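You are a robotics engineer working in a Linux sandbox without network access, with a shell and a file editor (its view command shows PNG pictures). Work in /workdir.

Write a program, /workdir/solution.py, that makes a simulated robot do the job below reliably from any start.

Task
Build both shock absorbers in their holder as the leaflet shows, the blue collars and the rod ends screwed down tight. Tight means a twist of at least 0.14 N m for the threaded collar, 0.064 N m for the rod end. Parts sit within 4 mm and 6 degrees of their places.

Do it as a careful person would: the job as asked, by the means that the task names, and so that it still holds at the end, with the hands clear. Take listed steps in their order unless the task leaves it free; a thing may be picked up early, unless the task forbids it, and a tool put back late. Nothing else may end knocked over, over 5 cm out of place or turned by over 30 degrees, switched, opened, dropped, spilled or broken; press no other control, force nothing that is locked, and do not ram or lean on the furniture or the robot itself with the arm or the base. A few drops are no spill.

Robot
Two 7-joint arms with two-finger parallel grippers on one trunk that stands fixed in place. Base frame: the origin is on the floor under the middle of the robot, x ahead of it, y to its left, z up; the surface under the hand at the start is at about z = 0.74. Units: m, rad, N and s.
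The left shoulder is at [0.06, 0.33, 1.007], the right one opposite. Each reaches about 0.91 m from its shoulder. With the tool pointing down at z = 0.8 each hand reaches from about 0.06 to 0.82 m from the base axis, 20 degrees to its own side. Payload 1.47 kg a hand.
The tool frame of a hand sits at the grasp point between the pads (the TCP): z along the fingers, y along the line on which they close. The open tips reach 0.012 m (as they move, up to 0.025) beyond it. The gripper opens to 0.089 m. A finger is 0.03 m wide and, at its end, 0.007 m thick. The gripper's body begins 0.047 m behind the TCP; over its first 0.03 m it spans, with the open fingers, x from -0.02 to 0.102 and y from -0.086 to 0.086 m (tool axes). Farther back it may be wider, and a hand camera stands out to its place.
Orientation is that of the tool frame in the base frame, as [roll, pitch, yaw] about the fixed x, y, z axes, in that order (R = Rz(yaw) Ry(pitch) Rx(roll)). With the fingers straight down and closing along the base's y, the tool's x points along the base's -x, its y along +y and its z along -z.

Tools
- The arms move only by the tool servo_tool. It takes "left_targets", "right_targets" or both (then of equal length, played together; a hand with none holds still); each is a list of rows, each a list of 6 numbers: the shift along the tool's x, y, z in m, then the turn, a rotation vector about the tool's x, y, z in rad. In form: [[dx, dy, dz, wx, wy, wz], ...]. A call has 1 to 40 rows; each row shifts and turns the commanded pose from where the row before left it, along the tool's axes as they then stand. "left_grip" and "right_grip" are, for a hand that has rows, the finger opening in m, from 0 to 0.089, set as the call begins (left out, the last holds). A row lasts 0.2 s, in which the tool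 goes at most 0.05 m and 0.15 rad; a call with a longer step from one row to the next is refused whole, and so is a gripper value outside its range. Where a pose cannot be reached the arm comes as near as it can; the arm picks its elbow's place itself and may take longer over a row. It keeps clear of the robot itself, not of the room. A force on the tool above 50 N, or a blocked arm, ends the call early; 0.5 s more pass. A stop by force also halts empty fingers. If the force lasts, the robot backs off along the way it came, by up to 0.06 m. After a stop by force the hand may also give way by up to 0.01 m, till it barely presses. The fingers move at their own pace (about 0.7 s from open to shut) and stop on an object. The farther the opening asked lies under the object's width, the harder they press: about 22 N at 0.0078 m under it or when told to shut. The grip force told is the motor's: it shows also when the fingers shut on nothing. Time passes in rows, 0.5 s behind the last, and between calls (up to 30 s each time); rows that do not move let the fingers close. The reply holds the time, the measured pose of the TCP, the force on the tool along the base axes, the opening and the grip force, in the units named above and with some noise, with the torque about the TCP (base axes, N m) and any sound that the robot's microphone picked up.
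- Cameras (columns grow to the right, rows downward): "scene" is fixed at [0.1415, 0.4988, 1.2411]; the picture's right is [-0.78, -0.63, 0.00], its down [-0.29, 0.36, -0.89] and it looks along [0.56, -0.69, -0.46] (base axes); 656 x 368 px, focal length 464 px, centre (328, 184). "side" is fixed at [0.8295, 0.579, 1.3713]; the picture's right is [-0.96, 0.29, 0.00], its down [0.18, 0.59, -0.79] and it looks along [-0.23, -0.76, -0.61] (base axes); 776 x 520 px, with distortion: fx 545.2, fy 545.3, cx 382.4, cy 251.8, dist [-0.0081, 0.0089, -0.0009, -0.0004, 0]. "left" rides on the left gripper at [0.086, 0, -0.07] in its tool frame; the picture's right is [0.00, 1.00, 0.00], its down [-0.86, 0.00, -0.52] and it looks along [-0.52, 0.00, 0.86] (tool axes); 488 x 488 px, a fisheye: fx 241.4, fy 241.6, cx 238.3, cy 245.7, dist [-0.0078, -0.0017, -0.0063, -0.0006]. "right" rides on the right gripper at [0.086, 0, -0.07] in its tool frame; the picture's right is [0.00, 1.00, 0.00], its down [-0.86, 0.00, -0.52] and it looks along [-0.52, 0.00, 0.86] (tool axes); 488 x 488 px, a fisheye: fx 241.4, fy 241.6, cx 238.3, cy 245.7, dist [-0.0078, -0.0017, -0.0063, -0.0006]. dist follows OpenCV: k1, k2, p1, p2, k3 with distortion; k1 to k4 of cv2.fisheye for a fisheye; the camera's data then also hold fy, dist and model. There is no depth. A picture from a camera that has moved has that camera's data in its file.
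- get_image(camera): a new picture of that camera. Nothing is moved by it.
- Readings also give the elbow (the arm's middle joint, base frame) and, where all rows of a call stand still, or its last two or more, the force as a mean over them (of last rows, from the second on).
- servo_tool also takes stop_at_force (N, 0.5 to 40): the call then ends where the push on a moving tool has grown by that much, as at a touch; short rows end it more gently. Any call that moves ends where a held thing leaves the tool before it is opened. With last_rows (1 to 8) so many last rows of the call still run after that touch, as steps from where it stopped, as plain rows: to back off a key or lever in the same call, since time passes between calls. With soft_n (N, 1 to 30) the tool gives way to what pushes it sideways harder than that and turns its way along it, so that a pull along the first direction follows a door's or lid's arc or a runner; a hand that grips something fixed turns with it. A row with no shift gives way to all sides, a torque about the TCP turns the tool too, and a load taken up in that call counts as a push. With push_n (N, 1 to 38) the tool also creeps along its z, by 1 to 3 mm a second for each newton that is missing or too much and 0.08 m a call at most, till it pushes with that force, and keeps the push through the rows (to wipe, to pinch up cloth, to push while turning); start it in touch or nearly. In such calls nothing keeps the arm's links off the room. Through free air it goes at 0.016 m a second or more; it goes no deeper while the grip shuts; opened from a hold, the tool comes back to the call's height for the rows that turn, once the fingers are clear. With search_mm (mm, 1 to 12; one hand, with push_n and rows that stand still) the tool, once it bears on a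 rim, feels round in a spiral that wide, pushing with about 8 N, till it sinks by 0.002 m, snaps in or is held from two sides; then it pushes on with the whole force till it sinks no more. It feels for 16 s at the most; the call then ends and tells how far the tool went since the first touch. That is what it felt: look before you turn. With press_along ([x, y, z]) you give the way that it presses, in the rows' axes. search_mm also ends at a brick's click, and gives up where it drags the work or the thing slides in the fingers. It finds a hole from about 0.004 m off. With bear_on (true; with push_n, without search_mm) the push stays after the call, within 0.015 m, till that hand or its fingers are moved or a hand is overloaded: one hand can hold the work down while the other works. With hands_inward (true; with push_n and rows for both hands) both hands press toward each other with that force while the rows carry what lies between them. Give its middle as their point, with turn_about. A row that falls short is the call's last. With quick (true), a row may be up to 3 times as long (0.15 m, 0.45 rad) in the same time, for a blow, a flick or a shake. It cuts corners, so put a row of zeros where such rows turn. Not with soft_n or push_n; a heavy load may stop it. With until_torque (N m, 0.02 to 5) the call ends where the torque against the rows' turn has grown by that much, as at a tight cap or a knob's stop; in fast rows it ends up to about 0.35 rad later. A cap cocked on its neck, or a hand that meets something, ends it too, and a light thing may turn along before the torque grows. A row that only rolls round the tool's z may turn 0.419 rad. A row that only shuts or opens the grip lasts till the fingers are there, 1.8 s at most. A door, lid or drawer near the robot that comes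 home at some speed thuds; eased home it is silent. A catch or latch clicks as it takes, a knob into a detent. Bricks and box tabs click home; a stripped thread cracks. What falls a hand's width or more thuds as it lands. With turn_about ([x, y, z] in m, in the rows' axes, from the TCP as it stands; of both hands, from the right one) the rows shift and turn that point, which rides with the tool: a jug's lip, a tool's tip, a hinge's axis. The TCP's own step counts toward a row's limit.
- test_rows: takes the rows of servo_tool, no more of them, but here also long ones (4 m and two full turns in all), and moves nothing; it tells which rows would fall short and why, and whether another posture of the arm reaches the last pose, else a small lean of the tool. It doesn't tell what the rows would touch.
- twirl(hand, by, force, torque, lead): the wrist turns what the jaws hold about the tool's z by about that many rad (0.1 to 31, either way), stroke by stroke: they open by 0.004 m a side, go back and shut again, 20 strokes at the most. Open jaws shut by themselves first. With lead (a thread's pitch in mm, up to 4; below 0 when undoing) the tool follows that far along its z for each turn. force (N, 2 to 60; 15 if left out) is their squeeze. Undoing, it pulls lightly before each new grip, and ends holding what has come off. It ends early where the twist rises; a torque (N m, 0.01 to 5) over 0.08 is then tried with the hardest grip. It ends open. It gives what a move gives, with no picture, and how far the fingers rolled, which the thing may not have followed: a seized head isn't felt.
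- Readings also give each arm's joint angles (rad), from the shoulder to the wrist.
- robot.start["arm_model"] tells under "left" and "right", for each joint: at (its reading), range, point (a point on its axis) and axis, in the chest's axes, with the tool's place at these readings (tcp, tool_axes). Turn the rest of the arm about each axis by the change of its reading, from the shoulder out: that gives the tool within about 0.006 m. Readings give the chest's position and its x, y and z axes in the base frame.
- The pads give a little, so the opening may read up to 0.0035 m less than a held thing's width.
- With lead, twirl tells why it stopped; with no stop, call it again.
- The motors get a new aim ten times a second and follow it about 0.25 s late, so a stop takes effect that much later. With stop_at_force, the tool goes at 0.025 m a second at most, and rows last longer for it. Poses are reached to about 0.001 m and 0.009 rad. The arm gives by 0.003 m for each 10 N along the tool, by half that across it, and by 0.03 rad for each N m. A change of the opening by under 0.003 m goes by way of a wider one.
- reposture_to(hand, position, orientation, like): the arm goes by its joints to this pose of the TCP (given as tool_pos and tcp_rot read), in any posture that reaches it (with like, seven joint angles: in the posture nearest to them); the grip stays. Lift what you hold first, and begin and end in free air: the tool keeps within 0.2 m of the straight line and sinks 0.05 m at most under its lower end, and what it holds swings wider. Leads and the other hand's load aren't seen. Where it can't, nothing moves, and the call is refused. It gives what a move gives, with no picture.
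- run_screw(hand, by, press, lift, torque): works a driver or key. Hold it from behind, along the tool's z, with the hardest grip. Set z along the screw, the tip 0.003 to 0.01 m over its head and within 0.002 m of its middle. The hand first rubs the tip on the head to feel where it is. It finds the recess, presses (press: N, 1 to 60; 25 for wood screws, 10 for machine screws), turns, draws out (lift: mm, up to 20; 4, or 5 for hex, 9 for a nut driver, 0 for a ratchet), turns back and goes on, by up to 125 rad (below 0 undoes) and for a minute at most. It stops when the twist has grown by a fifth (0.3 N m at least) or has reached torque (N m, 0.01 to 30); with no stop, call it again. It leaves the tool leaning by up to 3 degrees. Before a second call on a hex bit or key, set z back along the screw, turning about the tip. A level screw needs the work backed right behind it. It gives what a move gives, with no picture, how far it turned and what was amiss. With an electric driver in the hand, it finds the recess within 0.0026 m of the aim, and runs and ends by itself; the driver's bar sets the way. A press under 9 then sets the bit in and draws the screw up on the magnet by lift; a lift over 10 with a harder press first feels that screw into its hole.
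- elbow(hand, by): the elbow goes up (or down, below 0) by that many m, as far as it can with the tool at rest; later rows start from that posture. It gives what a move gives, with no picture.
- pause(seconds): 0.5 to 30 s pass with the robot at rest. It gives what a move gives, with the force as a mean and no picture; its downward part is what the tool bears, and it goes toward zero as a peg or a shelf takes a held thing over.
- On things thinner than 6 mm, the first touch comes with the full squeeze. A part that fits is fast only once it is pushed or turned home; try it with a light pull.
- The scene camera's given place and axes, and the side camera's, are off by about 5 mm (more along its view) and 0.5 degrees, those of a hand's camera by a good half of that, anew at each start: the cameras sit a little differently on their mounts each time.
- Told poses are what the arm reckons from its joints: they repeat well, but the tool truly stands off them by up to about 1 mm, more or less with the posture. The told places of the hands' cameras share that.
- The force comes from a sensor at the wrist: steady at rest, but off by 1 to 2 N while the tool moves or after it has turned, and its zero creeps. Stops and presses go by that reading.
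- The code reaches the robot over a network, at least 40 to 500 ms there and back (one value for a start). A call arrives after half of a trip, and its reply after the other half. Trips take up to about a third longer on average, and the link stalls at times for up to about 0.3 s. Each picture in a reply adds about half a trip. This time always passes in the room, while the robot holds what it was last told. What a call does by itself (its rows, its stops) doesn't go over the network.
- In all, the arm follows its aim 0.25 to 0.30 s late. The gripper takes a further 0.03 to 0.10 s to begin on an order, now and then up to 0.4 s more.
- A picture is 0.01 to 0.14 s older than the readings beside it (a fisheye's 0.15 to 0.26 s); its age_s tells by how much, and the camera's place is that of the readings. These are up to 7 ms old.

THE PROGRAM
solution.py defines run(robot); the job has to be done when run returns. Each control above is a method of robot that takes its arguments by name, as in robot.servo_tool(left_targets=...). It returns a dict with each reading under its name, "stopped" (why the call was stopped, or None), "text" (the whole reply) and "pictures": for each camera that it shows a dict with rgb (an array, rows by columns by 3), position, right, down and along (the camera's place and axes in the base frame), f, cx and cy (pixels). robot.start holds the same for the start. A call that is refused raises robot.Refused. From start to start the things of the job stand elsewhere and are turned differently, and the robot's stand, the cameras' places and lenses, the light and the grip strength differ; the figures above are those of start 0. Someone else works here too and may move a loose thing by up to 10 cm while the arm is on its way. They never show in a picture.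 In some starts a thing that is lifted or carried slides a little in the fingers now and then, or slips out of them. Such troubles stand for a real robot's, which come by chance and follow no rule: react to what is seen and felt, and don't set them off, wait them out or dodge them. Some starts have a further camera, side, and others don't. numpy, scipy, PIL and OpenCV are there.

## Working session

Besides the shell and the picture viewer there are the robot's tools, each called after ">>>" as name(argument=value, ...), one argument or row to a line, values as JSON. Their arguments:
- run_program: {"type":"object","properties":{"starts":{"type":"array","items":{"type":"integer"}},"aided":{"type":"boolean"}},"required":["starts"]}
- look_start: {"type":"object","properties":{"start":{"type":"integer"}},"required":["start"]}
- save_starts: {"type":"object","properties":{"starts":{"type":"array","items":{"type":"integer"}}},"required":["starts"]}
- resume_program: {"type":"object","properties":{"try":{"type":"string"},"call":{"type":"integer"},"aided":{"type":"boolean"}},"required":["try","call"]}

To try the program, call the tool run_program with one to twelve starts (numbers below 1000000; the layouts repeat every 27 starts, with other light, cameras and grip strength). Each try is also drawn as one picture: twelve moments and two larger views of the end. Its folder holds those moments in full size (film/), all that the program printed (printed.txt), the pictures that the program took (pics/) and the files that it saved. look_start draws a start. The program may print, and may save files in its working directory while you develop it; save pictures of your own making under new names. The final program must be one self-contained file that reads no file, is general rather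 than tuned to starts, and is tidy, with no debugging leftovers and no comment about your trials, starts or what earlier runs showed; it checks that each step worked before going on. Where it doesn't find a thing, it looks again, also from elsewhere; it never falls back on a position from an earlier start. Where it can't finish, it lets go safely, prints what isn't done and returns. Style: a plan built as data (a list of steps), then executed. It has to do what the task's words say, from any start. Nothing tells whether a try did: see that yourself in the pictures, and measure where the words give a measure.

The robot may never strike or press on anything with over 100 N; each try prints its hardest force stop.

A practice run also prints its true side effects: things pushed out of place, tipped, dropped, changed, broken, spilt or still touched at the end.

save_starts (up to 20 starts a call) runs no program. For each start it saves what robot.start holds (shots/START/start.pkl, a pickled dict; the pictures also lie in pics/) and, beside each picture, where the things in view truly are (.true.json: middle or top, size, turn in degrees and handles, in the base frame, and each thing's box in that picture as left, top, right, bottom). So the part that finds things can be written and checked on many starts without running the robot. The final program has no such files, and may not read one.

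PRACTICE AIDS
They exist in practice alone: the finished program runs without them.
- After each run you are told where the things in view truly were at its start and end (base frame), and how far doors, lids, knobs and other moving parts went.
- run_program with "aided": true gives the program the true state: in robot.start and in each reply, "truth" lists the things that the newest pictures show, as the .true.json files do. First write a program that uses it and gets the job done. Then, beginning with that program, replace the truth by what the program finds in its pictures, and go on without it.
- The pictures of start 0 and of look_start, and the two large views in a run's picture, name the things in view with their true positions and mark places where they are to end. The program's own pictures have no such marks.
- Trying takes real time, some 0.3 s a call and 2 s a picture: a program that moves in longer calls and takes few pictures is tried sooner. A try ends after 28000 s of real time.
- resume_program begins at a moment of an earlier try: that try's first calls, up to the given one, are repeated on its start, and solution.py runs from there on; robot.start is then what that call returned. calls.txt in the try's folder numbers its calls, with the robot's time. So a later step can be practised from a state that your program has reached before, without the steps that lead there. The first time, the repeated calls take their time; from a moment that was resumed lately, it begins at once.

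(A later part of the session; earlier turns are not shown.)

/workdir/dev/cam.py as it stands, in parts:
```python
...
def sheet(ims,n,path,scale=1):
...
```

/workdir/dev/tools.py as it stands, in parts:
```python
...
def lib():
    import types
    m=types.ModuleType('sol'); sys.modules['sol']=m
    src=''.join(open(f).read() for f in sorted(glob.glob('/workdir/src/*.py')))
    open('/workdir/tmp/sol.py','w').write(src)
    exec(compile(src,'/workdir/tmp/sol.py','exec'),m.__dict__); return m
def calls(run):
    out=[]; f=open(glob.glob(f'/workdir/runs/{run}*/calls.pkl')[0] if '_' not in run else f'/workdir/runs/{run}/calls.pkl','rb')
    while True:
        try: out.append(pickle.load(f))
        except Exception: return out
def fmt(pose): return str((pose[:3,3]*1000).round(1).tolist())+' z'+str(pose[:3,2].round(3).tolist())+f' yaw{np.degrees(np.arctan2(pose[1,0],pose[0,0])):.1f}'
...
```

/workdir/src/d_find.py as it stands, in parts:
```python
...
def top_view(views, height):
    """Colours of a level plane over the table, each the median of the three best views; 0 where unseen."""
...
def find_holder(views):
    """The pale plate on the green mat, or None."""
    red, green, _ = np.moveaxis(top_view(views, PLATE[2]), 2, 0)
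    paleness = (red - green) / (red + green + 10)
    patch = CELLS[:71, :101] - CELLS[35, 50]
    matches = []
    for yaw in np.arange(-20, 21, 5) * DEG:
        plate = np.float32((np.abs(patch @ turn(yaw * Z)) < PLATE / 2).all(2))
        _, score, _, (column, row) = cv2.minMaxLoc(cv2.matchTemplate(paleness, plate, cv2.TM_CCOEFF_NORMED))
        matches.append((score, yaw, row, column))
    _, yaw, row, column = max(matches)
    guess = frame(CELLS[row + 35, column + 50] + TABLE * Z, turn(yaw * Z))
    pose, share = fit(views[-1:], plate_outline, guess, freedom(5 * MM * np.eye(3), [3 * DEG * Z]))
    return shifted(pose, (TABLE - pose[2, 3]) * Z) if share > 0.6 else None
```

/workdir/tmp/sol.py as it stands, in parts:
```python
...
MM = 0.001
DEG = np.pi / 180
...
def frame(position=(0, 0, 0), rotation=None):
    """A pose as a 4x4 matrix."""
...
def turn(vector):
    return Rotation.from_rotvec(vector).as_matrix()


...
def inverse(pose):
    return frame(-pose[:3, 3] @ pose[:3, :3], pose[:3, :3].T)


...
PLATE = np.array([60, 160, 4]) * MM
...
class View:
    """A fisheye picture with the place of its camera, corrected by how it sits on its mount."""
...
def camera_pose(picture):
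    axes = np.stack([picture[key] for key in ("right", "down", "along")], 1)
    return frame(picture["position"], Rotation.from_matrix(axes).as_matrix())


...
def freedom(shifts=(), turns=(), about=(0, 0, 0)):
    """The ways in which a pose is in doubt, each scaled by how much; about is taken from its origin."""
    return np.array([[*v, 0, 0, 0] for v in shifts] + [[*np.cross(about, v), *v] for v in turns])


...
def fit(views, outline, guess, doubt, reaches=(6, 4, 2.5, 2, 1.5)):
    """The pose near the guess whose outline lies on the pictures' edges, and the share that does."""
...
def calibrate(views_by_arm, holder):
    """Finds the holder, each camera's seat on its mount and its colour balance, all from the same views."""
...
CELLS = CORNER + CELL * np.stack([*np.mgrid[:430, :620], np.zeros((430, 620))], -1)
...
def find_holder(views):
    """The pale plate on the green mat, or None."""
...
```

>>> run_program(
  starts=[2,4,5,6,11,13,15,16,18,20,23,24],
  aided=true,
)

```text
start 2: the program ran to its end; ended at 72 s after 35 calls; force stops 0; side effects: none; picture: runs/024_start2/film.png
truly, at the start (base frame, m): shock body middle [0.525, 0.011, 0.762], turned -117.0 degrees; preload spacer middle [0.73, -0.213, 0.744], turned 6.0 degrees; bump stop middle [0.538, -0.097, 0.746], turned -63.0 degrees; coil spring middle [0.728, 0.089, 0.777], turned 150.0 degrees; spring cup middle [0.582, 0.107, 0.746], turned -145.0 degrees; shock body middle [0.584, -0.28, 0.762], turned -83.0 degrees; preload spacer middle [0.642, -0.468, 0.744], turned 84.0 degrees; bump stop middle [0.805, -0.372, 0.746], turned 100.0 degrees; coil spring middle [0.528, -0.361, 0.777], turned 17.0 degrees; spring cup middle [0.699, -0.281, 0.746], turned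 -152.0 degrees; threaded collar middle [0.532, -0.148, 0.744], turned 39.0 degrees; rod end middle [0.529, 0.138, 0.756], turned -99.0 degrees; threaded collar middle [0.647, -0.393, 0.744], turned 49.0 degrees; rod end middle [0.592, -0.424, 0.756], turned 167.0 degrees; shock rest middle [0.512, 0.017, 0.752], turned -117.0 degrees; shock rest middle [0.57, -0.282, 0.752], turned -83.0 degrees
truly, at the end (base frame, m): shock body middle [0.525, 0.011, 0.762], turned -117.0 degrees; preload spacer middle [0.73, -0.213, 0.744], turned 6.0 degrees; bump stop middle [0.538, -0.097, 0.746], turned -63.0 degrees; coil spring middle [0.728, 0.089, 0.777], turned 150.0 degrees; spring cup middle [0.582, 0.107, 0.746], turned -145.0 degrees; shock body middle [0.584, -0.28, 0.762], turned -83.0 degrees; preload spacer middle [0.642, -0.468, 0.744], turned 84.0 degrees; bump stop middle [0.805, -0.372, 0.746], turned 100.0 degrees; coil spring middle [0.528, -0.361, 0.777], turned 17.0 degrees; spring cup middle [0.699, -0.281, 0.746], turned -152.0 degrees; threaded collar middle [0.532, -0.148, 0.744], turned 39.0 degrees; rod end middle [0.529, 0.138, 0.756], turned -99.0 degrees; threaded collar middle [0.647, -0.393, 0.744], turned 49.0 degrees; rod end middle [0.592, -0.424, 0.756], turned 167.0 degrees; narrow foam wheel middle [0.565, 0.405, 0.765], turned 0.0 degrees; speed controller middle [0.58, 0.3, 0.75], turned -90.0 degrees

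start 4: the program ran to its end; ended at 76 s after 35 calls; force stops 0; side effects: none; picture: runs/024_start4/film.png
truly, at the start (base frame, m): shock body middle [0.651, 0.073, 0.762], turned -77.0 degrees; preload spacer middle [0.844, 0.217, 0.744], turned 132.0 degrees; bump stop middle [0.648, 0.168, 0.746], turned 35.0 degrees; coil spring middle [0.439, -0.047, 0.777], turned -117.0 degrees; spring cup middle [0.441, 0.251, 0.746], turned -13.0 degrees; shock body middle [0.584, -0.237, 0.762], turned -66.0 degrees; preload spacer middle [0.741, -0.249, 0.744], turned 95.0 degrees; bump stop middle [0.537, -0.035, 0.746], turned -178.0 degrees; coil spring middle [0.742, -0.386, 0.777], turned -115.0 degrees; spring cup middle [0.442, -0.372, 0.746], turned -84.0 degrees; threaded collar middle [0.593, 0.18, 0.744], turned 82.0 degrees; rod end middle [0.642, -0.072, 0.76], turned 65.0 degrees; threaded collar middle [0.735, -0.029, 0.744], turned 19.0 degrees; rod end middle [0.678, -0.174, 0.756], turned -21.0 degrees; shock rest middle [0.638, 0.07, 0.752], turned -77.0 degrees; shock rest middle [0.571, -0.243, 0.752], turned -66.0 degrees
truly, at the end (base frame, m): shock body middle [0.651, 0.073, 0.762], turned -77.0 degrees; preload spacer middle [0.844, 0.217, 0.744], turned 132.0 degrees; bump stop middle [0.648, 0.168, 0.746], turned 35.0 degrees; coil spring middle [0.439, -0.047, 0.777], turned -117.0 degrees; spring cup middle [0.441, 0.251, 0.746], turned -13.0 degrees; shock body middle [0.584, -0.237, 0.762], turned -66.0 degrees; preload spacer middle [0.741, -0.249, 0.744], turned 95.0 degrees; bump stop middle [0.537, -0.035, 0.746], turned -178.0 degrees; coil spring middle [0.742, -0.386, 0.777], turned -115.0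 degrees; spring cup middle [0.442, -0.372, 0.746], turned -84.0 degrees; threaded collar middle [0.593, 0.18, 0.744], turned 82.0 degrees; rod end middle [0.642, -0.072, 0.76], turned 65.0 degrees; threaded collar middle [0.735, -0.029, 0.744], turned 19.0 degrees; rod end middle [0.678, -0.174, 0.756], turned -21.0 degrees; post collar middle [0.525, 0.405, 0.744], turned -90.0 degrees; narrow foam wheel middle [0.565, 0.455, 0.765], turned 0.0 degrees

start 5: the program ran to its end; ended at 68 s after 35 calls; force stops 0; side effects: none; picture: runs/024_start5/film.png
truly, at the start (base frame, m): shock body middle [0.622, 0.093, 0.762], turned -69.0 degrees; preload spacer middle [0.421, 0.146, 0.744], turned -50.0 degrees; bump stop middle [0.739, -0.014, 0.746], turned 122.0 degrees; coil spring middle [0.625, 0.234, 0.777], turned 120.0 degrees; spring cup middle [0.674, 0.016, 0.746], turned -126.0 degrees; shock body middle [0.599, -0.197, 0.762], turned -78.0 degrees; preload spacer middle [0.666, -0.425, 0.744], turned -180.0 degrees; bump stop middle [0.615, -0.3, 0.746], turned 6.0 degrees; coil spring middle [0.551, -0.047, 0.777], turned 142.0 degrees; spring cup middle [0.4, -0.234, 0.746], turned -55.0 degrees; threaded collar middle [0.705, -0.064, 0.744], turned -112.0 degrees; rod end middle [0.692, 0.242, 0.756], turned 47.0 degrees; threaded collar middle [0.874, -0.351, 0.744], turned -44.0 degrees; rod end middle [0.734, -0.176, 0.756], turned -153.0 degrees; shock rest middle [0.608, 0.088, 0.752], turned -69.0 degrees; speed controller middle [0.58, 0.35, 0.75], turned -90.0 degrees
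truly, at the end (base frame, m): shock body middle [0.622, 0.093, 0.762], turned -69.0 degrees; preload spacer middle [0.421, 0.146, 0.744], turned -50.0 degrees; bump stop middle [0.739, -0.014, 0.746], turned 122.0 degrees; coil spring middle [0.625, 0.234, 0.777], turned 120.0 degrees; spring cup middle [0.674, 0.016, 0.746], turned -126.0 degrees; shock body middle [0.599, -0.197, 0.762], turned -78.0 degrees; preload spacer middle [0.666, -0.425, 0.744], turned -180.0 degrees; bump stop middle [0.615, -0.3, 0.746], turned 6.0 degrees; coil spring middle [0.551, -0.047, 0.777], turned 142.0 degrees; spring cup middle [0.4, -0.234, 0.746], turned -55.0 degrees; threaded collar middle [0.705, -0.064, 0.744], turned -112.0 degrees; rod end middle [0.692, 0.242, 0.756], turned 47.0 degrees; threaded collar middle [0.874, -0.351, 0.744], turned -44.0 degrees; rod end middle [0.734, -0.176, 0.756], turned -153.0 degrees; post collar middle [0.525, 0.405, 0.744], turned -90.0 degrees; narrow foam wheel middle [0.565, 0.455, 0.765], turned 0.0 degrees

start 6: the program ran to its end; ended at 72 s after 35 calls; force stops 0; side effects: none; picture: runs/024_start6/film.png
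truly, at the start (base frame, m): shock body middle [0.606, -0.007, 0.762], turned -105.0 degrees; preload spacer middle [0.444, -0.013, 0.744], turned -64.0 degrees; bump stop middle [0.725, -0.02, 0.746], turned 158.0 degrees; coil spring middle [0.728, -0.172, 0.777], turned -13.0 degrees; spring cup middle [0.553, -0.157, 0.746], turned 67.0 degrees; shock body middle [0.631, -0.293, 0.762], turned -57.0 degrees; preload spacer middle [0.711, -0.103, 0.744], turned -145.0 degrees; bump stop middle [0.73, -0.321, 0.746], turned -119.0 degrees; coil spring middle [0.671, -0.392, 0.777], turned 41.0 degrees; spring cup middle [0.47, -0.217, 0.746], turned -154.0 degrees; threaded collar middle [0.769, 0.166, 0.744], turned 118.0 degrees; rod end middle [0.465, 0.111, 0.756], turned -84.0 degrees; threaded collar middle [0.471, -0.489, 0.744], turned -110.0 degrees; rod end middle [0.723, -0.503, 0.756], turned 10.0 degrees; shock rest middle [0.593, -0.004, 0.752], turned -105.0 degrees; shock rest middle [0.619, -0.301, 0.752], turned -57.0 degrees
truly, at the end (base frame, m): shock body middle [0.606, -0.007, 0.762], turned -105.0 degrees; preload spacer middle [0.444, -0.013, 0.744], turned -64.0 degrees; bump stop middle [0.725, -0.02, 0.746], turned 158.0 degrees; coil spring middle [0.728, -0.172, 0.777], turned -13.0 degrees; spring cup middle [0.553, -0.157, 0.746], turned 67.0 degrees; shock body middle [0.631, -0.293, 0.762], turned -57.0 degrees; preload spacer middle [0.711, -0.103, 0.744], turned -145.0 degrees; bump stop middle [0.73, -0.321, 0.746], turned -119.0 degrees; coil spring middle [0.671, -0.392, 0.777], turned 41.0 degrees; spring cup middle [0.47, -0.217, 0.746], turned -154.0 degrees; threaded collar middle [0.769, 0.166, 0.744], turned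 118.0 degrees; rod end middle [0.465, 0.111, 0.756], turned -84.0 degrees; threaded collar middle [0.471, -0.489, 0.744], turned -110.0 degrees; rod end middle [0.723, -0.503, 0.756], turned 10.0 degrees; narrow foam wheel middle [0.565, 0.355, 0.765], turned 0.0 degrees; post collar middle [0.525, 0.305, 0.744], turned -90.0 degrees

start 11: the program crashed; ended at 9 s after 4 calls; force stops 0; side effects: none; picture: runs/024_start11/film.png
truly, at the start (base frame, m): shock body middle [0.586, 0.085, 0.762], turned -70.0 degrees; preload spacer middle [0.732, 0.109, 0.744], turned 49.0 degrees; bump stop middle [0.712, 0.032, 0.746], turned -87.0 degrees; coil spring middle [0.762, -0.098, 0.777], turned -5.0 degrees; spring cup middle [0.538, 0.193, 0.746], turned -83.0 degrees; shock body middle [0.593, -0.23, 0.762], turned -91.0 degrees; preload spacer middle [0.694, -0.262, 0.744], turned 100.0 degrees; bump stop middle [0.771, -0.157, 0.746], turned 180.0 degrees; coil spring middle [0.687, -0.131, 0.777], turned -9.0 degrees; spring cup middle [0.448, -0.155, 0.746], turned -128.0 degrees; threaded collar middle [0.584, 0.296, 0.744], turned -25.0 degrees; rod end middle [0.728, -0.027, 0.756], turned -78.0 degrees; threaded collar middle [0.471, -0.037, 0.744], turned -89.0 degrees; rod end middle [0.783, -0.262, 0.756], turned -16.0 degrees; shock rest middle [0.579, -0.23, 0.752], turned -91.0 degrees; shock rest middle [0.573, 0.08, 0.752], turned -70.0 degrees
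truly, at the end (base frame, m): shock body middle [0.586, 0.085, 0.762], turned -70.0 degrees; preload spacer middle [0.732, 0.109, 0.744], turned 49.0 degrees; bump stop middle [0.712, 0.032, 0.746], turned -87.0 degrees; coil spring middle [0.762, -0.098, 0.777], turned -5.0 degrees; spring cup middle [0.538, 0.193, 0.746], turned -83.0 degrees; shock body middle [0.593, -0.23, 0.762], turned -91.0 degrees; preload spacer middle [0.694, -0.262, 0.744], turned 100.0 degrees; bump stop middle [0.771, -0.157, 0.746], turned 180.0 degrees; coil spring middle [0.687, -0.131, 0.777], turned -9.0 degrees; spring cup middle [0.448, -0.155, 0.746], turned -128.0 degrees; threaded collar middle [0.584, 0.296, 0.744], turned -25.0 degrees; rod end middle [0.728, -0.027, 0.756], turned -78.0 degrees; threaded collar middle [0.471, -0.037, 0.744], turned -89.0 degrees; rod end middle [0.783, -0.262, 0.756], turned -16.0 degrees; shock rest middle [0.579, -0.23, 0.752], turned -91.0 degrees; post collar middle [0.525, 0.405, 0.744], turned -90.0 degrees
Traceback (most recent call last):
  File "solution.py", line 699, in run
    v=R.look(); holder=find_holder([v]); r.note(fmt(holder))
                                                ~~~^^^^^^^^
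  File "solution.py", line 691, in fmt
    def fmt(pose): return str((pose[:3,3]*1000).round(1).tolist())+' z'+str(pose[:3,2].round(3).tolist())+f' yaw{heading(pose[:3,0])/DEG:.1f}'
                               ~~~~^^^^^^
TypeError: 'NoneType' object is not subscriptable

start 13: the program ran to its end; ended at 80 s after 35 calls; force stops 0; side effects: none; picture: runs/024_start13/film.png
truly, at the start (base frame, m): shock body middle [0.531, 0.044, 0.762], turned -69.0 degrees; preload spacer middle [0.724, 0.138, 0.744], turned 102.0 degrees; bump stop middle [0.828, 0.302, 0.746], turned 163.0 degrees; coil spring middle [0.668, 0.194, 0.777], turned 112.0 degrees; spring cup middle [0.612, 0.212, 0.746], turned -168.0 degrees; shock body middle [0.601, -0.196, 0.762], turned -104.0 degrees; preload spacer middle [0.731, -0.042, 0.744], turned -95.0 degrees; bump stop middle [0.607, -0.336, 0.746], turned 9.0 degrees; coil spring middle [0.569, -0.382, 0.777], turned 51.0 degrees; spring cup middle [0.451, -0.21, 0.746], turned -96.0 degrees; threaded collar middle [0.868, 0.245, 0.744], turned 162.0 degrees; rod end middle [0.519, 0.181, 0.756], turned -97.0 degrees; threaded collar middle [0.687, 0.058, 0.744], turned -74.0 degrees; rod end middle [0.697, -0.212, 0.756], turned 8.0 degrees; shock rest middle [0.587, -0.192, 0.752], turned -104.0 degrees; shock rest middle [0.518, 0.039, 0.752], turned -69.0 degrees
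truly, at the end (base frame, m): shock body middle [0.531, 0.044, 0.762], turned -69.0 degrees; preload spacer middle [0.724, 0.138, 0.744], turned 102.0 degrees; bump stop middle [0.828, 0.302, 0.746], turned 163.0 degrees; coil spring middle [0.668, 0.194, 0.777], turned 112.0 degrees; spring cup middle [0.612, 0.212, 0.746], turned -168.0 degrees; shock body middle [0.601, -0.196, 0.762], turned -104.0 degrees; preload spacer middle [0.731, -0.042, 0.744], turned -95.0 degrees; bump stop middle [0.607, -0.336, 0.746], turned 9.0 degrees; coil spring middle [0.569, -0.382, 0.777], turned 51.0 degrees; spring cup middle [0.451, -0.21, 0.746], turned -96.0 degrees; threaded collar middle [0.868, 0.245, 0.744], turned 162.0 degrees; rod end middle [0.519, 0.181, 0.756], turned -97.0 degrees; threaded collar middle [0.687, 0.058, 0.744], turned -74.0 degrees; rod end middle [0.697, -0.212, 0.756], turned 8.0 degrees; post collar middle [0.525, 0.405, 0.744], turned -90.0 degrees; narrow foam wheel middle [0.565, 0.455, 0.765], turned 0.0 degrees

start 15: the program ran to its end; ended at 76 s after 35 calls; force stops 0; side effects: none; picture: runs/024_start15/film.png
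truly, at the start (base frame, m): shock body middle [0.546, 0.099, 0.762], turned -80.0 degrees; preload spacer middle [0.8, 0.224, 0.744], turned 43.0 degrees; bump stop middle [0.646, 0.16, 0.746], turned 173.0 degrees; coil spring middle [0.686, 0.068, 0.777], turned 173.0 degrees; spring cup middle [0.753, 0.059, 0.746], turned -5.0 degrees; shock body middle [0.528, -0.178, 0.762], turned -103.0 degrees; preload spacer middle [0.474, -0.089, 0.744], turned -110.0 degrees; bump stop middle [0.688, -0.274, 0.746], turned -73.0 degrees; coil spring middle [0.732, -0.028, 0.777], turned -81.0 degrees; spring cup middle [0.574, -0.369, 0.746], turned -52.0 degrees; threaded collar middle [0.627, 0.221, 0.744], turned -58.0 degrees; rod end middle [0.562, -0.056, 0.756], turned -22.0 degrees; threaded collar middle [0.743, -0.201, 0.744], turned 8.0 degrees; rod end middle [0.733, -0.129, 0.756], turned -4.0 degrees; narrow foam wheel middle [0.565, 0.455, 0.765], turned 0.0 degrees; shock rest middle [0.514, -0.175, 0.752], turned -103.0 degrees
truly, at the end (base frame, m): shock body middle [0.546, 0.099, 0.762], turned -80.0 degrees; preload spacer middle [0.8, 0.224, 0.744], turned 43.0 degrees; bump stop middle [0.646, 0.16, 0.746], turned 173.0 degrees; coil spring middle [0.686, 0.068, 0.777], turned 173.0 degrees; spring cup middle [0.753, 0.059, 0.746], turned -5.0 degrees; shock body middle [0.528, -0.178, 0.762], turned -103.0 degrees; preload spacer middle [0.474, -0.089, 0.744], turned -110.0 degrees; bump stop middle [0.688, -0.274, 0.746], turned -73.0 degrees; coil spring middle [0.732, -0.028, 0.777], turned -81.0 degrees; spring cup middle [0.574, -0.369, 0.746], turned -52.0 degrees; threaded collar middle [0.627, 0.221, 0.744], turned -58.0 degrees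; rod end middle [0.562, -0.056, 0.756], turned -22.0 degrees; threaded collar middle [0.743, -0.201, 0.744], turned 8.0 degrees; rod end middle [0.733, -0.129, 0.756], turned -4.0 degrees; post collar middle [0.525, 0.405, 0.744], turned -90.0 degrees; narrow foam wheel middle [0.565, 0.455, 0.765], turned 0.0 degrees

start 16: the program ran to its end; ended at 70 s after 35 calls; force stops 0; side effects: none; picture: runs/024_start16/film.png
truly, at the start (base frame, m): shock body middle [0.715, -0.033, 0.762], turned -85.0 degrees; preload spacer middle [0.452, -0.226, 0.744], turned 27.0 degrees; bump stop middle [0.616, -0.007, 0.746], turned -102.0 degrees; coil spring middle [0.699, -0.185, 0.777], turned -123.0 degrees; spring cup middle [0.688, 0.128, 0.746], turned -93.0 degrees; shock body middle [0.604, -0.332, 0.762], turned -83.0 degrees; preload spacer middle [0.75, -0.366, 0.744], turned -177.0 degrees; bump stop middle [0.705, -0.358, 0.746], turned -123.0 degrees; coil spring middle [0.723, -0.277, 0.777], turned -27.0 degrees; spring cup middle [0.562, -0.445, 0.746], turned -46.0 degrees; threaded collar middle [0.689, 0.048, 0.744], turned 161.0 degrees; rod end middle [0.711, -0.135, 0.756], turned 120.0 degrees; threaded collar middle [0.514, -0.524, 0.744], turned 142.0 degrees; rod end middle [0.491, -0.116, 0.756], turned 1.0 degrees; shock rest middle [0.59, -0.334, 0.752], turned -83.0 degrees; peg block middle [0.74, -0.422, 0.746], turned -90.0 degrees
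truly, at the end (base frame, m): shock body middle [0.715, -0.033, 0.762], turned -85.0 degrees; preload spacer middle [0.452, -0.226, 0.744], turned 27.0 degrees; bump stop middle [0.616, -0.007, 0.746], turned -102.0 degrees; coil spring middle [0.699, -0.185, 0.777], turned -123.0 degrees; spring cup middle [0.688, 0.128, 0.746], turned -93.0 degrees; shock body middle [0.604, -0.332, 0.762], turned -83.0 degrees; preload spacer middle [0.75, -0.366, 0.744], turned -177.0 degrees; bump stop middle [0.705, -0.358, 0.746], turned -123.0 degrees; coil spring middle [0.723, -0.277, 0.777], turned -27.0 degrees; spring cup middle [0.562, -0.445, 0.746], turned -46.0 degrees; threaded collar middle [0.689, 0.048, 0.744], turned 161.0 degrees; rod end middle [0.711, -0.135, 0.756], turned 120.0 degrees; threaded collar middle [0.514, -0.524, 0.744], turned 142.0 degrees; rod end middle [0.491, -0.116, 0.756], turned 1.0 degrees; post collar middle [0.525, 0.305, 0.744], turned -90.0 degrees; shock rest middle [0.59, -0.334, 0.752], turned -83.0 degrees

start 18: the program crashed; ended at 11 s after 4 calls; force stops 0; side effects: none; picture: runs/024_start18/film.png
truly, at the start (base frame, m): shock body middle [0.645, 0.094, 0.762], turned -111.0 degrees; preload spacer middle [0.561, 0.288, 0.744], turned -143.0 degrees; bump stop middle [0.453, 0.029, 0.746], turned -100.0 degrees; coil spring middle [0.839, 0.29, 0.777], turned 30.0 degrees; spring cup middle [0.537, 0.142, 0.746], turned 45.0 degrees; shock body middle [0.55, -0.173, 0.762], turned -105.0 degrees; preload spacer middle [0.551, -0.062, 0.744], turned -22.0 degrees; bump stop middle [0.695, -0.179, 0.746], turned 174.0 degrees; coil spring middle [0.677, -0.133, 0.777], turned -50.0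 degrees; spring cup middle [0.47, -0.063, 0.746], turned 139.0 degrees; threaded collar middle [0.651, 0.212, 0.744], turned -133.0 degrees; rod end middle [0.634, -0.063, 0.76], turned -18.0 degrees; threaded collar middle [0.669, -0.262, 0.744], turned 0.0 degrees; rod end middle [0.596, -0.278, 0.756], turned -135.0 degrees; shock rest middle [0.632, 0.099, 0.752], turned -111.0 degrees; shock rest middle [0.536, -0.169, 0.752], turned -105.0 degrees
truly, at the end (base frame, m): shock body middle [0.645, 0.094, 0.762], turned -111.0 degrees; preload spacer middle [0.561, 0.288, 0.744], turned -143.0 degrees; bump stop middle [0.453, 0.029, 0.746], turned -100.0 degrees; coil spring middle [0.839, 0.29, 0.777], turned 30.0 degrees; spring cup middle [0.537, 0.142, 0.746], turned 45.0 degrees; shock body middle [0.55, -0.173, 0.762], turned -105.0 degrees; preload spacer middle [0.551, -0.062, 0.744], turned -22.0 degrees; bump stop middle [0.695, -0.179, 0.746], turned 174.0 degrees; coil spring middle [0.677, -0.133, 0.777], turned -50.0 degrees; spring cup middle [0.47, -0.063, 0.746], turned 139.0 degrees; threaded collar middle [0.651, 0.212, 0.744], turned -133.0 degrees; rod end middle [0.634, -0.063, 0.76], turned -18.0 degrees; threaded collar middle [0.669, -0.262, 0.744], turned 0.0 degrees; rod end middle [0.596, -0.278, 0.756], turned -135.0 degrees; shock rest middle [0.536, -0.169, 0.752], turned -105.0 degrees; post collar middle [0.525, 0.405, 0.744], turned -90.0 degrees
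Traceback (most recent call last):
  File "solution.py", line 699, in run
    v=R.look(); holder=find_holder([v]); r.note(fmt(holder))
                                                ~~~^^^^^^^^
  File "solution.py", line 691, in fmt
    def fmt(pose): return str((pose[:3,3]*1000).round(1).tolist())+' z'+str(pose[:3,2].round(3).tolist())+f' yaw{heading(pose[:3,0])/DEG:.1f}'
                               ~~~~^^^^^^
TypeError: 'NoneType' object is not subscriptable

start 20: the program ran to its end; ended at 69 s after 35 calls; force stops 0; side effects: none; picture: runs/024_start20/film.png
truly, at the start (base frame, m): shock body middle [0.71, 0.057, 0.762], turned -102.0 degrees; preload spacer middle [0.734, -0.005, 0.744], turned 178.0 degrees; bump stop middle [0.593, 0.152, 0.746], turned 106.0 degrees; coil spring middle [0.657, 0.133, 0.777], turned 97.0 degrees; spring cup middle [0.503, 0.231, 0.746], turned -145.0 degrees; shock body middle [0.614, -0.207, 0.762], turned -90.0 degrees; preload spacer middle [0.508, -0.018, 0.744], turned 175.0 degrees; bump stop middle [0.564, -0.381, 0.746], turned -23.0 degrees; coil spring middle [0.507, -0.373, 0.777], turned -16.0 degrees; spring cup middle [0.424, -0.146, 0.746], turned 116.0 degrees; threaded collar middle [0.518, 0.112, 0.744], turned 149.0 degrees; rod end middle [0.733, 0.275, 0.756], turned 100.0 degrees; threaded collar middle [0.726, -0.236, 0.744], turned -52.0 degrees; rod end middle [0.625, -0.293, 0.756], turned -141.0 degrees; speed controller middle [0.58, 0.35, 0.75], turned -90.0 degrees; post collar middle [0.525, 0.405, 0.744], turned -90.0 degrees
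truly, at the end (base frame, m): shock body middle [0.71, 0.057, 0.762], turned -102.0 degrees; preload spacer middle [0.734, -0.005, 0.744], turned 178.0 degrees; bump stop middle [0.593, 0.152, 0.746], turned 106.0 degrees; coil spring middle [0.657, 0.133, 0.777], turned 97.0 degrees; spring cup middle [0.503, 0.231, 0.746], turned -145.0 degrees; shock body middle [0.614, -0.207, 0.762], turned -90.0 degrees; preload spacer middle [0.508, -0.018, 0.744], turned 175.0 degrees; bump stop middle [0.564, -0.381, 0.746], turned -23.0 degrees; coil spring middle [0.507, -0.373, 0.777], turned -16.0 degrees; spring cup middle [0.424, -0.146, 0.746], turned 116.0 degrees; threaded collar middle [0.518, 0.112, 0.744], turned 149.0 degrees; rod end middle [0.733, 0.275, 0.756], turned 100.0 degrees; threaded collar middle [0.726, -0.236, 0.744], turned -52.0 degrees; rod end middle [0.625, -0.293, 0.756], turned -141.0 degrees; post collar middle [0.525, 0.405, 0.744], turned -90.0 degrees; narrow foam wheel middle [0.565, 0.455, 0.765], turned 0.0 degrees

start 23: the program ran to its end; ended at 88 s after 35 calls; force stops 0; side effects: none; picture: runs/024_start23/film.png
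truly, at the start (base frame, m): shock body middle [0.51, -0.042, 0.762], turned -111.0 degrees; preload spacer middle [0.635, 0.272, 0.744], turned 157.0 degrees; bump stop middle [0.648, 0.12, 0.746], turned 76.0 degrees; coil spring middle [0.748, 0.002, 0.777], turned 25.0 degrees; spring cup middle [0.696, 0.094, 0.746], turned -1.0 degrees; shock body middle [0.594, -0.228, 0.762], turned -77.0 degrees; preload spacer middle [0.453, -0.31, 0.744], turned 73.0 degrees; bump stop middle [0.694, -0.409, 0.746], turned 115.0 degrees; coil spring middle [0.538, -0.364, 0.777], turned -95.0 degrees; spring cup middle [0.75, -0.177, 0.746], turned -98.0 degrees; threaded collar middle [0.598, 0.148, 0.744], turned -16.0 degrees; rod end middle [0.672, 0.164, 0.756], turned -133.0 degrees; threaded collar middle [0.718, -0.115, 0.744], turned -73.0 degrees; rod end middle [0.664, -0.355, 0.756], turned -107.0 degrees; shock rest middle [0.497, -0.037, 0.752], turned -111.0 degrees; speed controller middle [0.58, 0.35, 0.75], turned -90.0 degrees
truly, at the end (base frame, m): shock body middle [0.51, -0.042, 0.762], turned -111.0 degrees; preload spacer middle [0.635, 0.272, 0.744], turned 157.0 degrees; bump stop middle [0.648, 0.12, 0.746], turned 76.0 degrees; coil spring middle [0.748, 0.002, 0.777], turned 25.0 degrees; spring cup middle [0.696, 0.094, 0.746], turned -1.0 degrees; shock body middle [0.594, -0.228, 0.762], turned -77.0 degrees; preload spacer middle [0.453, -0.31, 0.744], turned 73.0 degrees; bump stop middle [0.694, -0.409, 0.746], turned 115.0 degrees; coil spring middle [0.538, -0.364, 0.777], turned -95.0 degrees; spring cup middle [0.75, -0.177, 0.746], turned -98.0 degrees; threaded collar middle [0.598, 0.148, 0.744], turned -16.0 degrees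; rod end middle [0.672, 0.164, 0.756], turned -133.0 degrees; threaded collar middle [0.718, -0.115, 0.744], turned -73.0 degrees; rod end middle [0.664, -0.355, 0.756], turned -107.0 degrees; post collar middle [0.525, 0.405, 0.744], turned -90.0 degrees; speed controller middle [0.58, 0.35, 0.75], turned -90.0 degrees

start 24: the program ran to its end; ended at 81 s after 35 calls; force stops 0; side effects: none; picture: runs/024_start24/film.png
truly, at the start (base frame, m): shock body middle [0.597, 0.06, 0.762], turned -61.0 degrees; preload spacer middle [0.656, 0.178, 0.744], turned -76.0 degrees; bump stop middle [0.377, 0.184, 0.746], turned 32.0 degrees; coil spring middle [0.568, 0.185, 0.777], turned -49.0 degrees; spring cup middle [0.604, 0.274, 0.746], turned -135.0 degrees; shock body middle [0.668, -0.191, 0.762], turned -83.0 degrees; preload spacer middle [0.566, -0.277, 0.744], turned 29.0 degrees; bump stop middle [0.483, -0.103, 0.746], turned -14.0 degrees; coil spring middle [0.486, -0.283, 0.777], turned 85.0 degrees; spring cup middle [0.546, -0.029, 0.746], turned -113.0 degrees; threaded collar middle [0.723, -0.009, 0.744], turned 19.0 degrees; rod end middle [0.813, 0.275, 0.756], turned -173.0 degrees; threaded collar middle [0.804, -0.363, 0.744], turned 170.0 degrees; rod end middle [0.748, -0.114, 0.756], turned 89.0 degrees; shock rest middle [0.585, 0.053, 0.752], turned -61.0 degrees; shock rest middle [0.654, -0.193, 0.752], turned -83.0 degrees
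truly, at the end (base frame, m): shock body middle [0.597, 0.06, 0.762], turned -61.0 degrees; preload spacer middle [0.656, 0.178, 0.744], turned -76.0 degrees; bump stop middle [0.377, 0.184, 0.746], turned 32.0 degrees; coil spring middle [0.568, 0.185, 0.777], turned -49.0 degrees; spring cup middle [0.604, 0.274, 0.746], turned -135.0 degrees; shock body middle [0.668, -0.191, 0.762], turned -83.0 degrees; preload spacer middle [0.566, -0.277, 0.744], turned 29.0 degrees; bump stop middle [0.483, -0.103, 0.746], turned -14.0 degrees; coil spring middle [0.486, -0.283, 0.777], turned 85.0 degrees; spring cup middle [0.546, -0.029, 0.746], turned -113.0 degrees; threaded collar middle [0.723, -0.009, 0.744], turned 19.0 degrees; rod end middle [0.813, 0.275, 0.756], turned -173.0 degrees; threaded collar middle [0.804, -0.363, 0.744], turned 170.0 degrees; rod end middle [0.748, -0.114, 0.756], turned 89.0 degrees; post collar middle [0.525, 0.405, 0.744], turned -90.0 degrees; narrow foam wheel middle [0.565, 0.455, 0.765], turned 0.0 degrees
```

```bash
cd /workdir; cat >> dev/tools.py <<'E'
class FakeArm:
    def __init__(s,S,st,h):
        s.hand=h; s.mount=np.zeros(6); s.balance=np.ones(3)
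        s.lens=S.inverse(S.frame(st[h+'_tool_pos'],S.Rotation.from_euler('xyz',st[h+'_tcp_rot']).as_matrix()))@S.camera_pose(st['pictures'][h])
def load(S,run,cal=14):
    """views (with .hand .truth .n), arms, holder"""
    C=calls(run); st=C[0][2]; arms={h:FakeArm(S,st,h) for h in S.HANDS}; rd=dict(st); V=[]
    for i,(n,k,r) in enumerate(C):
        if n=='get_image' and k['camera'] in arms:
            h=k['camera']; a=arms[h]; v=S.View(r['pictures'][h],a.lens,a.mount,a.balance,rd[h+'_gripper_width']); v.hand=h; v.truth=r.get('truth',[]); v.n=i; V.append(v)
        rd.update(r)
    return V,arms
E
cat > tmp/t.py <<'E'
from tools import *
import time
S=lib(); globals().update({k:v for k,v in vars(S).items() if not k.startswith('__')})
np.set_printoptions(precision=2,suppress=True,linewidth=150)
ims=[]
of=S.fit
def f(*a,**k):
    r=of(*a,**k); print(fmt(a[2]),fmt(r[0]),round(r[1],2)); return r
S.fit=f
for s in (2,4,5,6,11,13,15,16,18,20,23,24):
    V,arms=load(S,f'024_start{s}'); print(s,end=' '); find_holder(V[:1])
    if s in (11,18): ims.append(np.uint8(V[0].rgb))
sheet(ims,2,'tmp/a.png')
E
./py tmp/t.py; sed -n 5,30p runs/024_start2/calls.log | cut -c1-200 | grep '#'
```

```text
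2 [632.0, -110.0, 740.0] z[0.0, 0.0, 1.0] yaw0.0 [631.1, -111.0, 742.2] z[0.0, 0.0, 1.0] yaw-0.1 1.0
4 [628.0, -58.0, 740.0] z[0.0, 0.0, 1.0] yaw0.0 [628.6, -58.7, 743.0] z[0.0, 0.0, 1.0] yaw-0.0 1.0
5 [638.0, -58.0, 740.0] z[0.0, 0.0, 1.0] yaw-5.0 [632.0, -59.9, 741.4] z[0.0, 0.0, 1.0] yaw-0.1 1.0
6 [626.0, -158.0, 740.0] z[0.0, 0.0, 1.0] yaw0.0 [626.8, -158.7, 735.6] z[0.0, 0.0, 1.0] yaw-0.3 1.0
11 [634.0, -14.0, 740.0] z[0.0, 0.0, 1.0] yaw0.0 [634.5, -11.7, 744.2] z[0.0, 0.0, 1.0] yaw-0.0 0.57
13 [630.0, -58.0, 740.0] z[0.0, 0.0, 1.0] yaw0.0 [630.3, -59.5, 744.2] z[0.0, 0.0, 1.0] yaw0.1 1.0
15 [634.0, -60.0, 740.0] z[0.0, 0.0, 1.0] yaw0.0 [633.5, -59.8, 739.0] z[0.0, 0.0, 1.0] yaw-0.1 1.0
16 [628.0, -160.0, 740.0] z[0.0, 0.0, 1.0] yaw0.0 [630.8, -159.8, 742.8] z[0.0, 0.0, 1.0] yaw-0.6 1.0
18 [630.0, -12.0, 740.0] z[0.0, 0.0, 1.0] yaw0.0 [629.3, -11.3, 741.4] z[0.0, 0.0, 1.0] yaw-0.0 0.55
20 [630.0, -62.0, 740.0] z[0.0, 0.0, 1.0] yaw0.0 [630.9, -60.5, 737.8] z[0.0, 0.0, 1.0] yaw0.1 1.0
23 [630.0, -58.0, 740.0] z[0.0, 0.0, 1.0] yaw0.0 [630.6, -58.2, 740.6] z[0.0, 0.0, 1.0] yaw0.2 1.0
24 [632.0, -58.0, 740.0] z[0.0, 0.0, 1.0] yaw0.0 [631.5, -57.5, 738.7] z[0.0, 0.0, 1.0] yaw0.2 1.0
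# [631.1, -111.0, 740.0] z[0.0, 0.0, 1.0] yaw-0.1
# [-0.154 -0.211 -0.003  2.447  0.442  0.89  -1.653] [ 0.67 -0.32 -0.8   2.47  0.15  0.82 -1.43] [-0.17 -0.21  0.01  2.45  0.45  0.89 -1.66]
# [-0.159  0.197  0.178  2.053 -0.548  0.625  1.114] [-0.21  0.2   0.23  2.05 -0.57  0.63  1.13] [ 0.06  0.19 -0.05  2.06 -0.49  0.61  1.08]
# [-0.41   0.456  0.452  1.784 -0.38   0.469  0.257] [-0.36  0.45  0.4   1.78 -0.33  0.47  0.22] [-0.    0.42  0.    1.79  0.    0.44 -0.  ]
# [ 0.141  0.382  0.065  1.895  0.253  0.459 -0.534] [-0.46  0.49  0.71  1.89 -0.33  0.47 -0.13] [ 0.15  0.38  0.06  1.9   0.26  0.46 -0.54]
# [-0.131  0.499  0.391  1.723  0.195  1.007 -1.801] [-0.13  0.5   0.38  1.72  0.2   1.01 -1.81] [ 0.16  0.47  0.05  1.72  0.38  1.04 -1.92]
# [ 0.59   0.264 -0.147  2.033 -0.3    0.806  1.532] [ 0.6   0.26 -0.16  2.03 -0.3   0.8   1.53] [ 0.49  0.26 -0.05  2.03 -0.34  0.81  1.55]
# [ 0.483 -0.058 -0.346  2.423  0.939  0.787 -1.95 ] [ 0.5  -0.06 -0.36  2.42  0.93  0.79 -1.94] [ 0.11 -0.05  0.03  2.42  0.95  0.8  -1.96]
# [ 0.417 -0.119  0.005  2.395  0.417  0.668 -1.112] [ 0.42 -0.12  0.    2.4   0.41  0.66 -1.1 ] [ 0.41 -0.12  0.01  2.4   0.42  0.66 -1.11]
```

View /workdir/tmp/a.png

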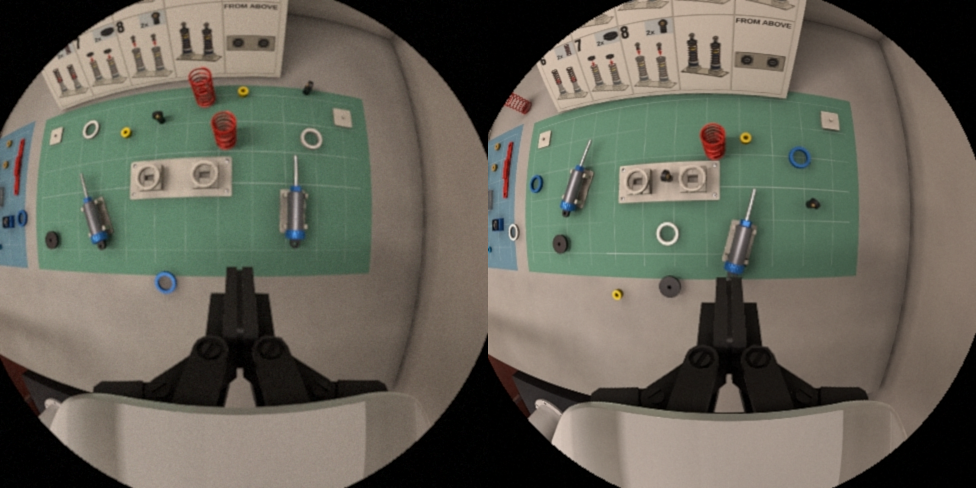

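```bash
cd /workdir; sed -i 's|    paleness = (red - green) / (red + green + 10)|    paleness = np.clip((red - green) / (red + green + 10), -0.2, 0)|' src/d_find.py
cat > tmp/t.py <<'E'
from tools import *
import time
S=lib(); globals().update({k:v for k,v in vars(S).items() if not k.startswith('__')})
np.set_printoptions(precision=2,suppress=True,linewidth=150)
ims=[]; cal={}
for s in (2,4,5,6,11,13,15,16,18,20,23,24):
    V,arms=load(S,f'024_start{s}'); h=find_holder(V[:1])
    if len(V)<3: print(s,fmt(h)); continue
    t=time.time(); h=calibrate({a:[v for v in V if v.hand==k] for k,a in arms.items()},h); t=time.time()-t
    per=[fit([v],plate_outline,h,freedom([3*MM*X,3*MM*Y])) for v in V]
    e=np.array([(p-h)[:2,3]/MM for p,sh in per if sh>0.5])
    print(s,fmt(h)[:24],*[np.r_[a.mount[:3]/MM,a.mount[3:]/DEG].round(1) for a in arms.values()],arms['left'].balance,len(e),np.abs(e).max(0),round(t,1))
    cal[s]=(h,{k:(a.mount,a.balance) for k,a in arms.items()})
    if s in(4,20): ims.append(np.uint8(np.clip(top_view(V,0.008),0,255))[::-1,::-1][40:400])
pickle.dump(cal,open('tmp/cal24.pkl','wb'))
sheet(ims,2,'tmp/a.png')
E
./py tmp/t.py
```

```text
Traceback (most recent call last):
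  File "/workdir/tmp/t.py", line 9, in <module>
    t=time.time(); h=calibrate({a:[v for v in V if v.hand==k] for k,a in arms.items()},h); t=time.time()-t
                     ~~~~~~~~~^^^^^^^^^^^^^^^^^^^^^^^^^^^^^^^^^^^^^^^^^^^^^^^^^^^^^^^^^^^
  File "/workdir/tmp/sol.py", line 371, in calibrate
    pose = assume(amounts)
  File "/workdir/tmp/sol.py", line 361, in assume
    return varied(holder, amounts[:4] @ holder_doubt)
  File "/workdir/tmp/sol.py", line 322, in varied
    return frame(pose[:3, 3] + twist[:3], turn(twist[3:]) @ pose[:3, :3])
                 ~~~~^^^^^^^
TypeError: 'NoneType' object is not subscriptable
```

View /workdir/tmp/a.png

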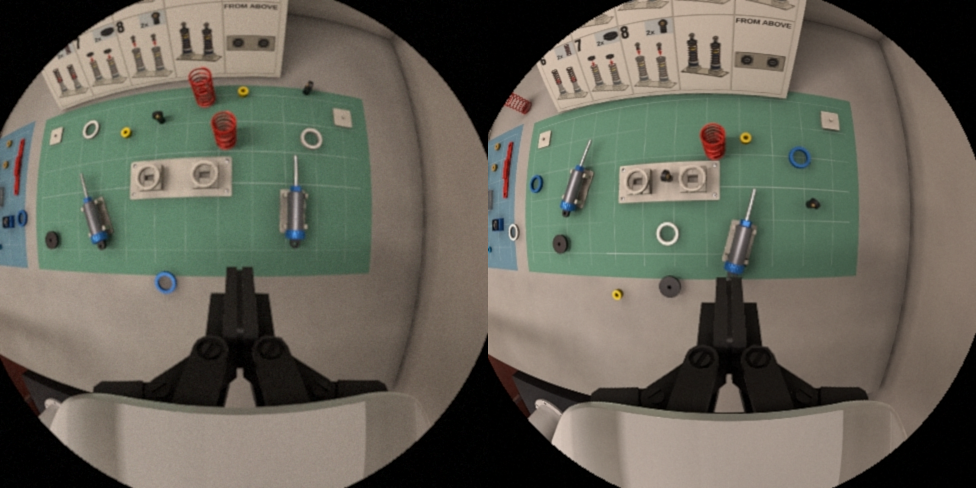

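```bash
cd /workdir; cat > tmp/k.py <<'E'
from tools import *
S=lib(); globals().update({k:v for k,v in vars(S).items() if not k.startswith('__')})
for s in (2,5,11):
    V,arms=load(S,f'024_start{s}')
    red, green, _ = np.moveaxis(top_view(V[:1], PLATE[2]), 2, 0)
    paleness = np.clip((red - green) / (red + green + 10),-0.2,0)
    patch = CELLS[:71, :101] - CELLS[35, 50]
    for yaw in np.arange(-5, 6, 5) * DEG:
        plate = np.float32((np.abs(patch @ turn(yaw * Z)) < PLATE / 2).all(2))
        m=cv2.matchTemplate(paleness, plate, cv2.TM_CCOEFF_NORMED)
        _, score, _, (column, row) = cv2.minMaxLoc(m); print(s,score,CELLS[row+35,column+50],m[170:190,230:300].max())
E
./py tmp/k.py
```

```text
2 1.0 [ 0.868 -0.25   0.   ] 0.9071044
2 1.0 [ 0.868 -0.25   0.   ] 0.94047093
2 1.0 [ 0.872 -0.188  0.   ] 0.9042054
5 1.0 [ 0.864 -0.158  0.   ] 0.82452464
5 1.0 [ 0.862 -0.192  0.   ] 0.84458953
5 1.0 [ 0.866 -0.23   0.   ] 0.8068799
11 0.8285216689109802 [ 0.634 -0.058  0.   ] 0.82852167
11 0.8566551804542542 [ 0.634 -0.058  0.   ] 0.8566552
11 0.827906608581543 [ 0.634 -0.06   0.   ] 0.8279066
```

```bash
cd /workdir; python3 - <<'E'
p='src/d_find.py'; s=open(p).read()
s=s.replace("np.clip((red - green) / (red + green + 10), -0.2, 0)","np.clip(1 + 5 * (red - green) / (red + green + 10), 0, 1)")
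s=s.replace("_, score, _, (column, row) = cv2.minMaxLoc(cv2.matchTemplate(paleness, plate, cv2.TM_CCOEFF_NORMED))","misfit, _, (column, row), _ = cv2.minMaxLoc(cv2.matchTemplate(paleness, plate, cv2.TM_SQDIFF))")
s=s.replace("matches.append((score, yaw","matches.append((misfit, yaw").replace("= max(matches)","= min(matches)")
open(p,'w').write(s)
E
./py tmp/t.py
```

```text
2 [629.9, -110.7, 740.0] z [-2.   3.6 -3.9  0.1 -0.1  0.6] [ 0.1  0.3  2.5 -0.1 -0.  -0.1] [0.83 1.11 1.19] 15 [1.39 2.1 ] 0.5
4 [629.3, -58.7, 740.3] z[ [ 1.3  2.  -1.6 -0.1 -0.3 -0.1] [-1.5 -1.2  1.4 -0.   0.2 -0.2] [0.82 0.97 0.95] 15 [1.66 1.33] 0.4
5 [629.6, -59.6, 740.5] z[ [ 1.5 -1.9  0.4 -0.2  0.3  0.1] [-1.6  2.   1.  -0.   0.1 -0.1] [0.82 1.09 1.15] 15 [0.99 1.45] 0.5
6 [630.1, -159.3, 739.8] z [ 2.7 -0.8 -4.1  0.  -0.4 -0.2] [-0.2 -3.6 -6.2 -0.1  0.3 -0.4] [0.83 1.1  1.17] 15 [1.03 1.94] 0.4
11 [634.3, -60.1, 740.0] z[0.0, 0.0, 1.0] yaw-0.0
13 [629.9, -60.0, 740.3] z[ [-2.1  0.9  2.1 -0.2 -0.  -0. ] [-0.9 -1.2  3.7 -0.2  0.2  0.1] [0.74 0.97 0.97] 15 [0.7 1. ] 0.4
15 [629.9, -58.9, 740.1] z[ [ 2.4  1.1 -3.8 -0.4 -0.1 -0.4] [-1.4  1.  -0.9 -0.3  0.1 -0.3] [0.83 1.08 1.12] 15 [0.84 2.03] 0.5
16 [629.9, -159.0, 740.2] z [ 3.7 -1.7  3.8 -0.3 -0.2 -0.1] [ 1.2  1.3  1.7  0.  -0.1 -0.8] [0.74 0.98 1.02] 15 [1.62 2.29] 0.5
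18 [629.2, -59.7, 740.0] z[0.0, 0.0, 1.0] yaw-0.0
20 [630.5, -58.8, 740.0] z[ [-0.9  3.6  1.7  0.1 -0.1  0. ] [ 0.6 -1.  -3.5 -0.3  0.   0.2] [0.91 1.18 1.22] 15 [1.5  3.97] 0.6
23 [629.9, -59.7, 740.2] z[ [-0.4 -0.6  0.5 -0.1  0.   0.2] [-0.4  0.  -1.4 -0.2  0.2  0.2] [0.73 1.02 1.07] 15 [1.18 1.18] 0.4
24 [629.7, -59.6, 740.4] z[ [-1.6 -2.5  0.4 -0.1  0.1 -0. ] [-0.2 -0.9 -2.5 -0.5  0.3  0.2] [0.74 0.98 1.04] 15 [0.91 1.6 ] 0.5
```

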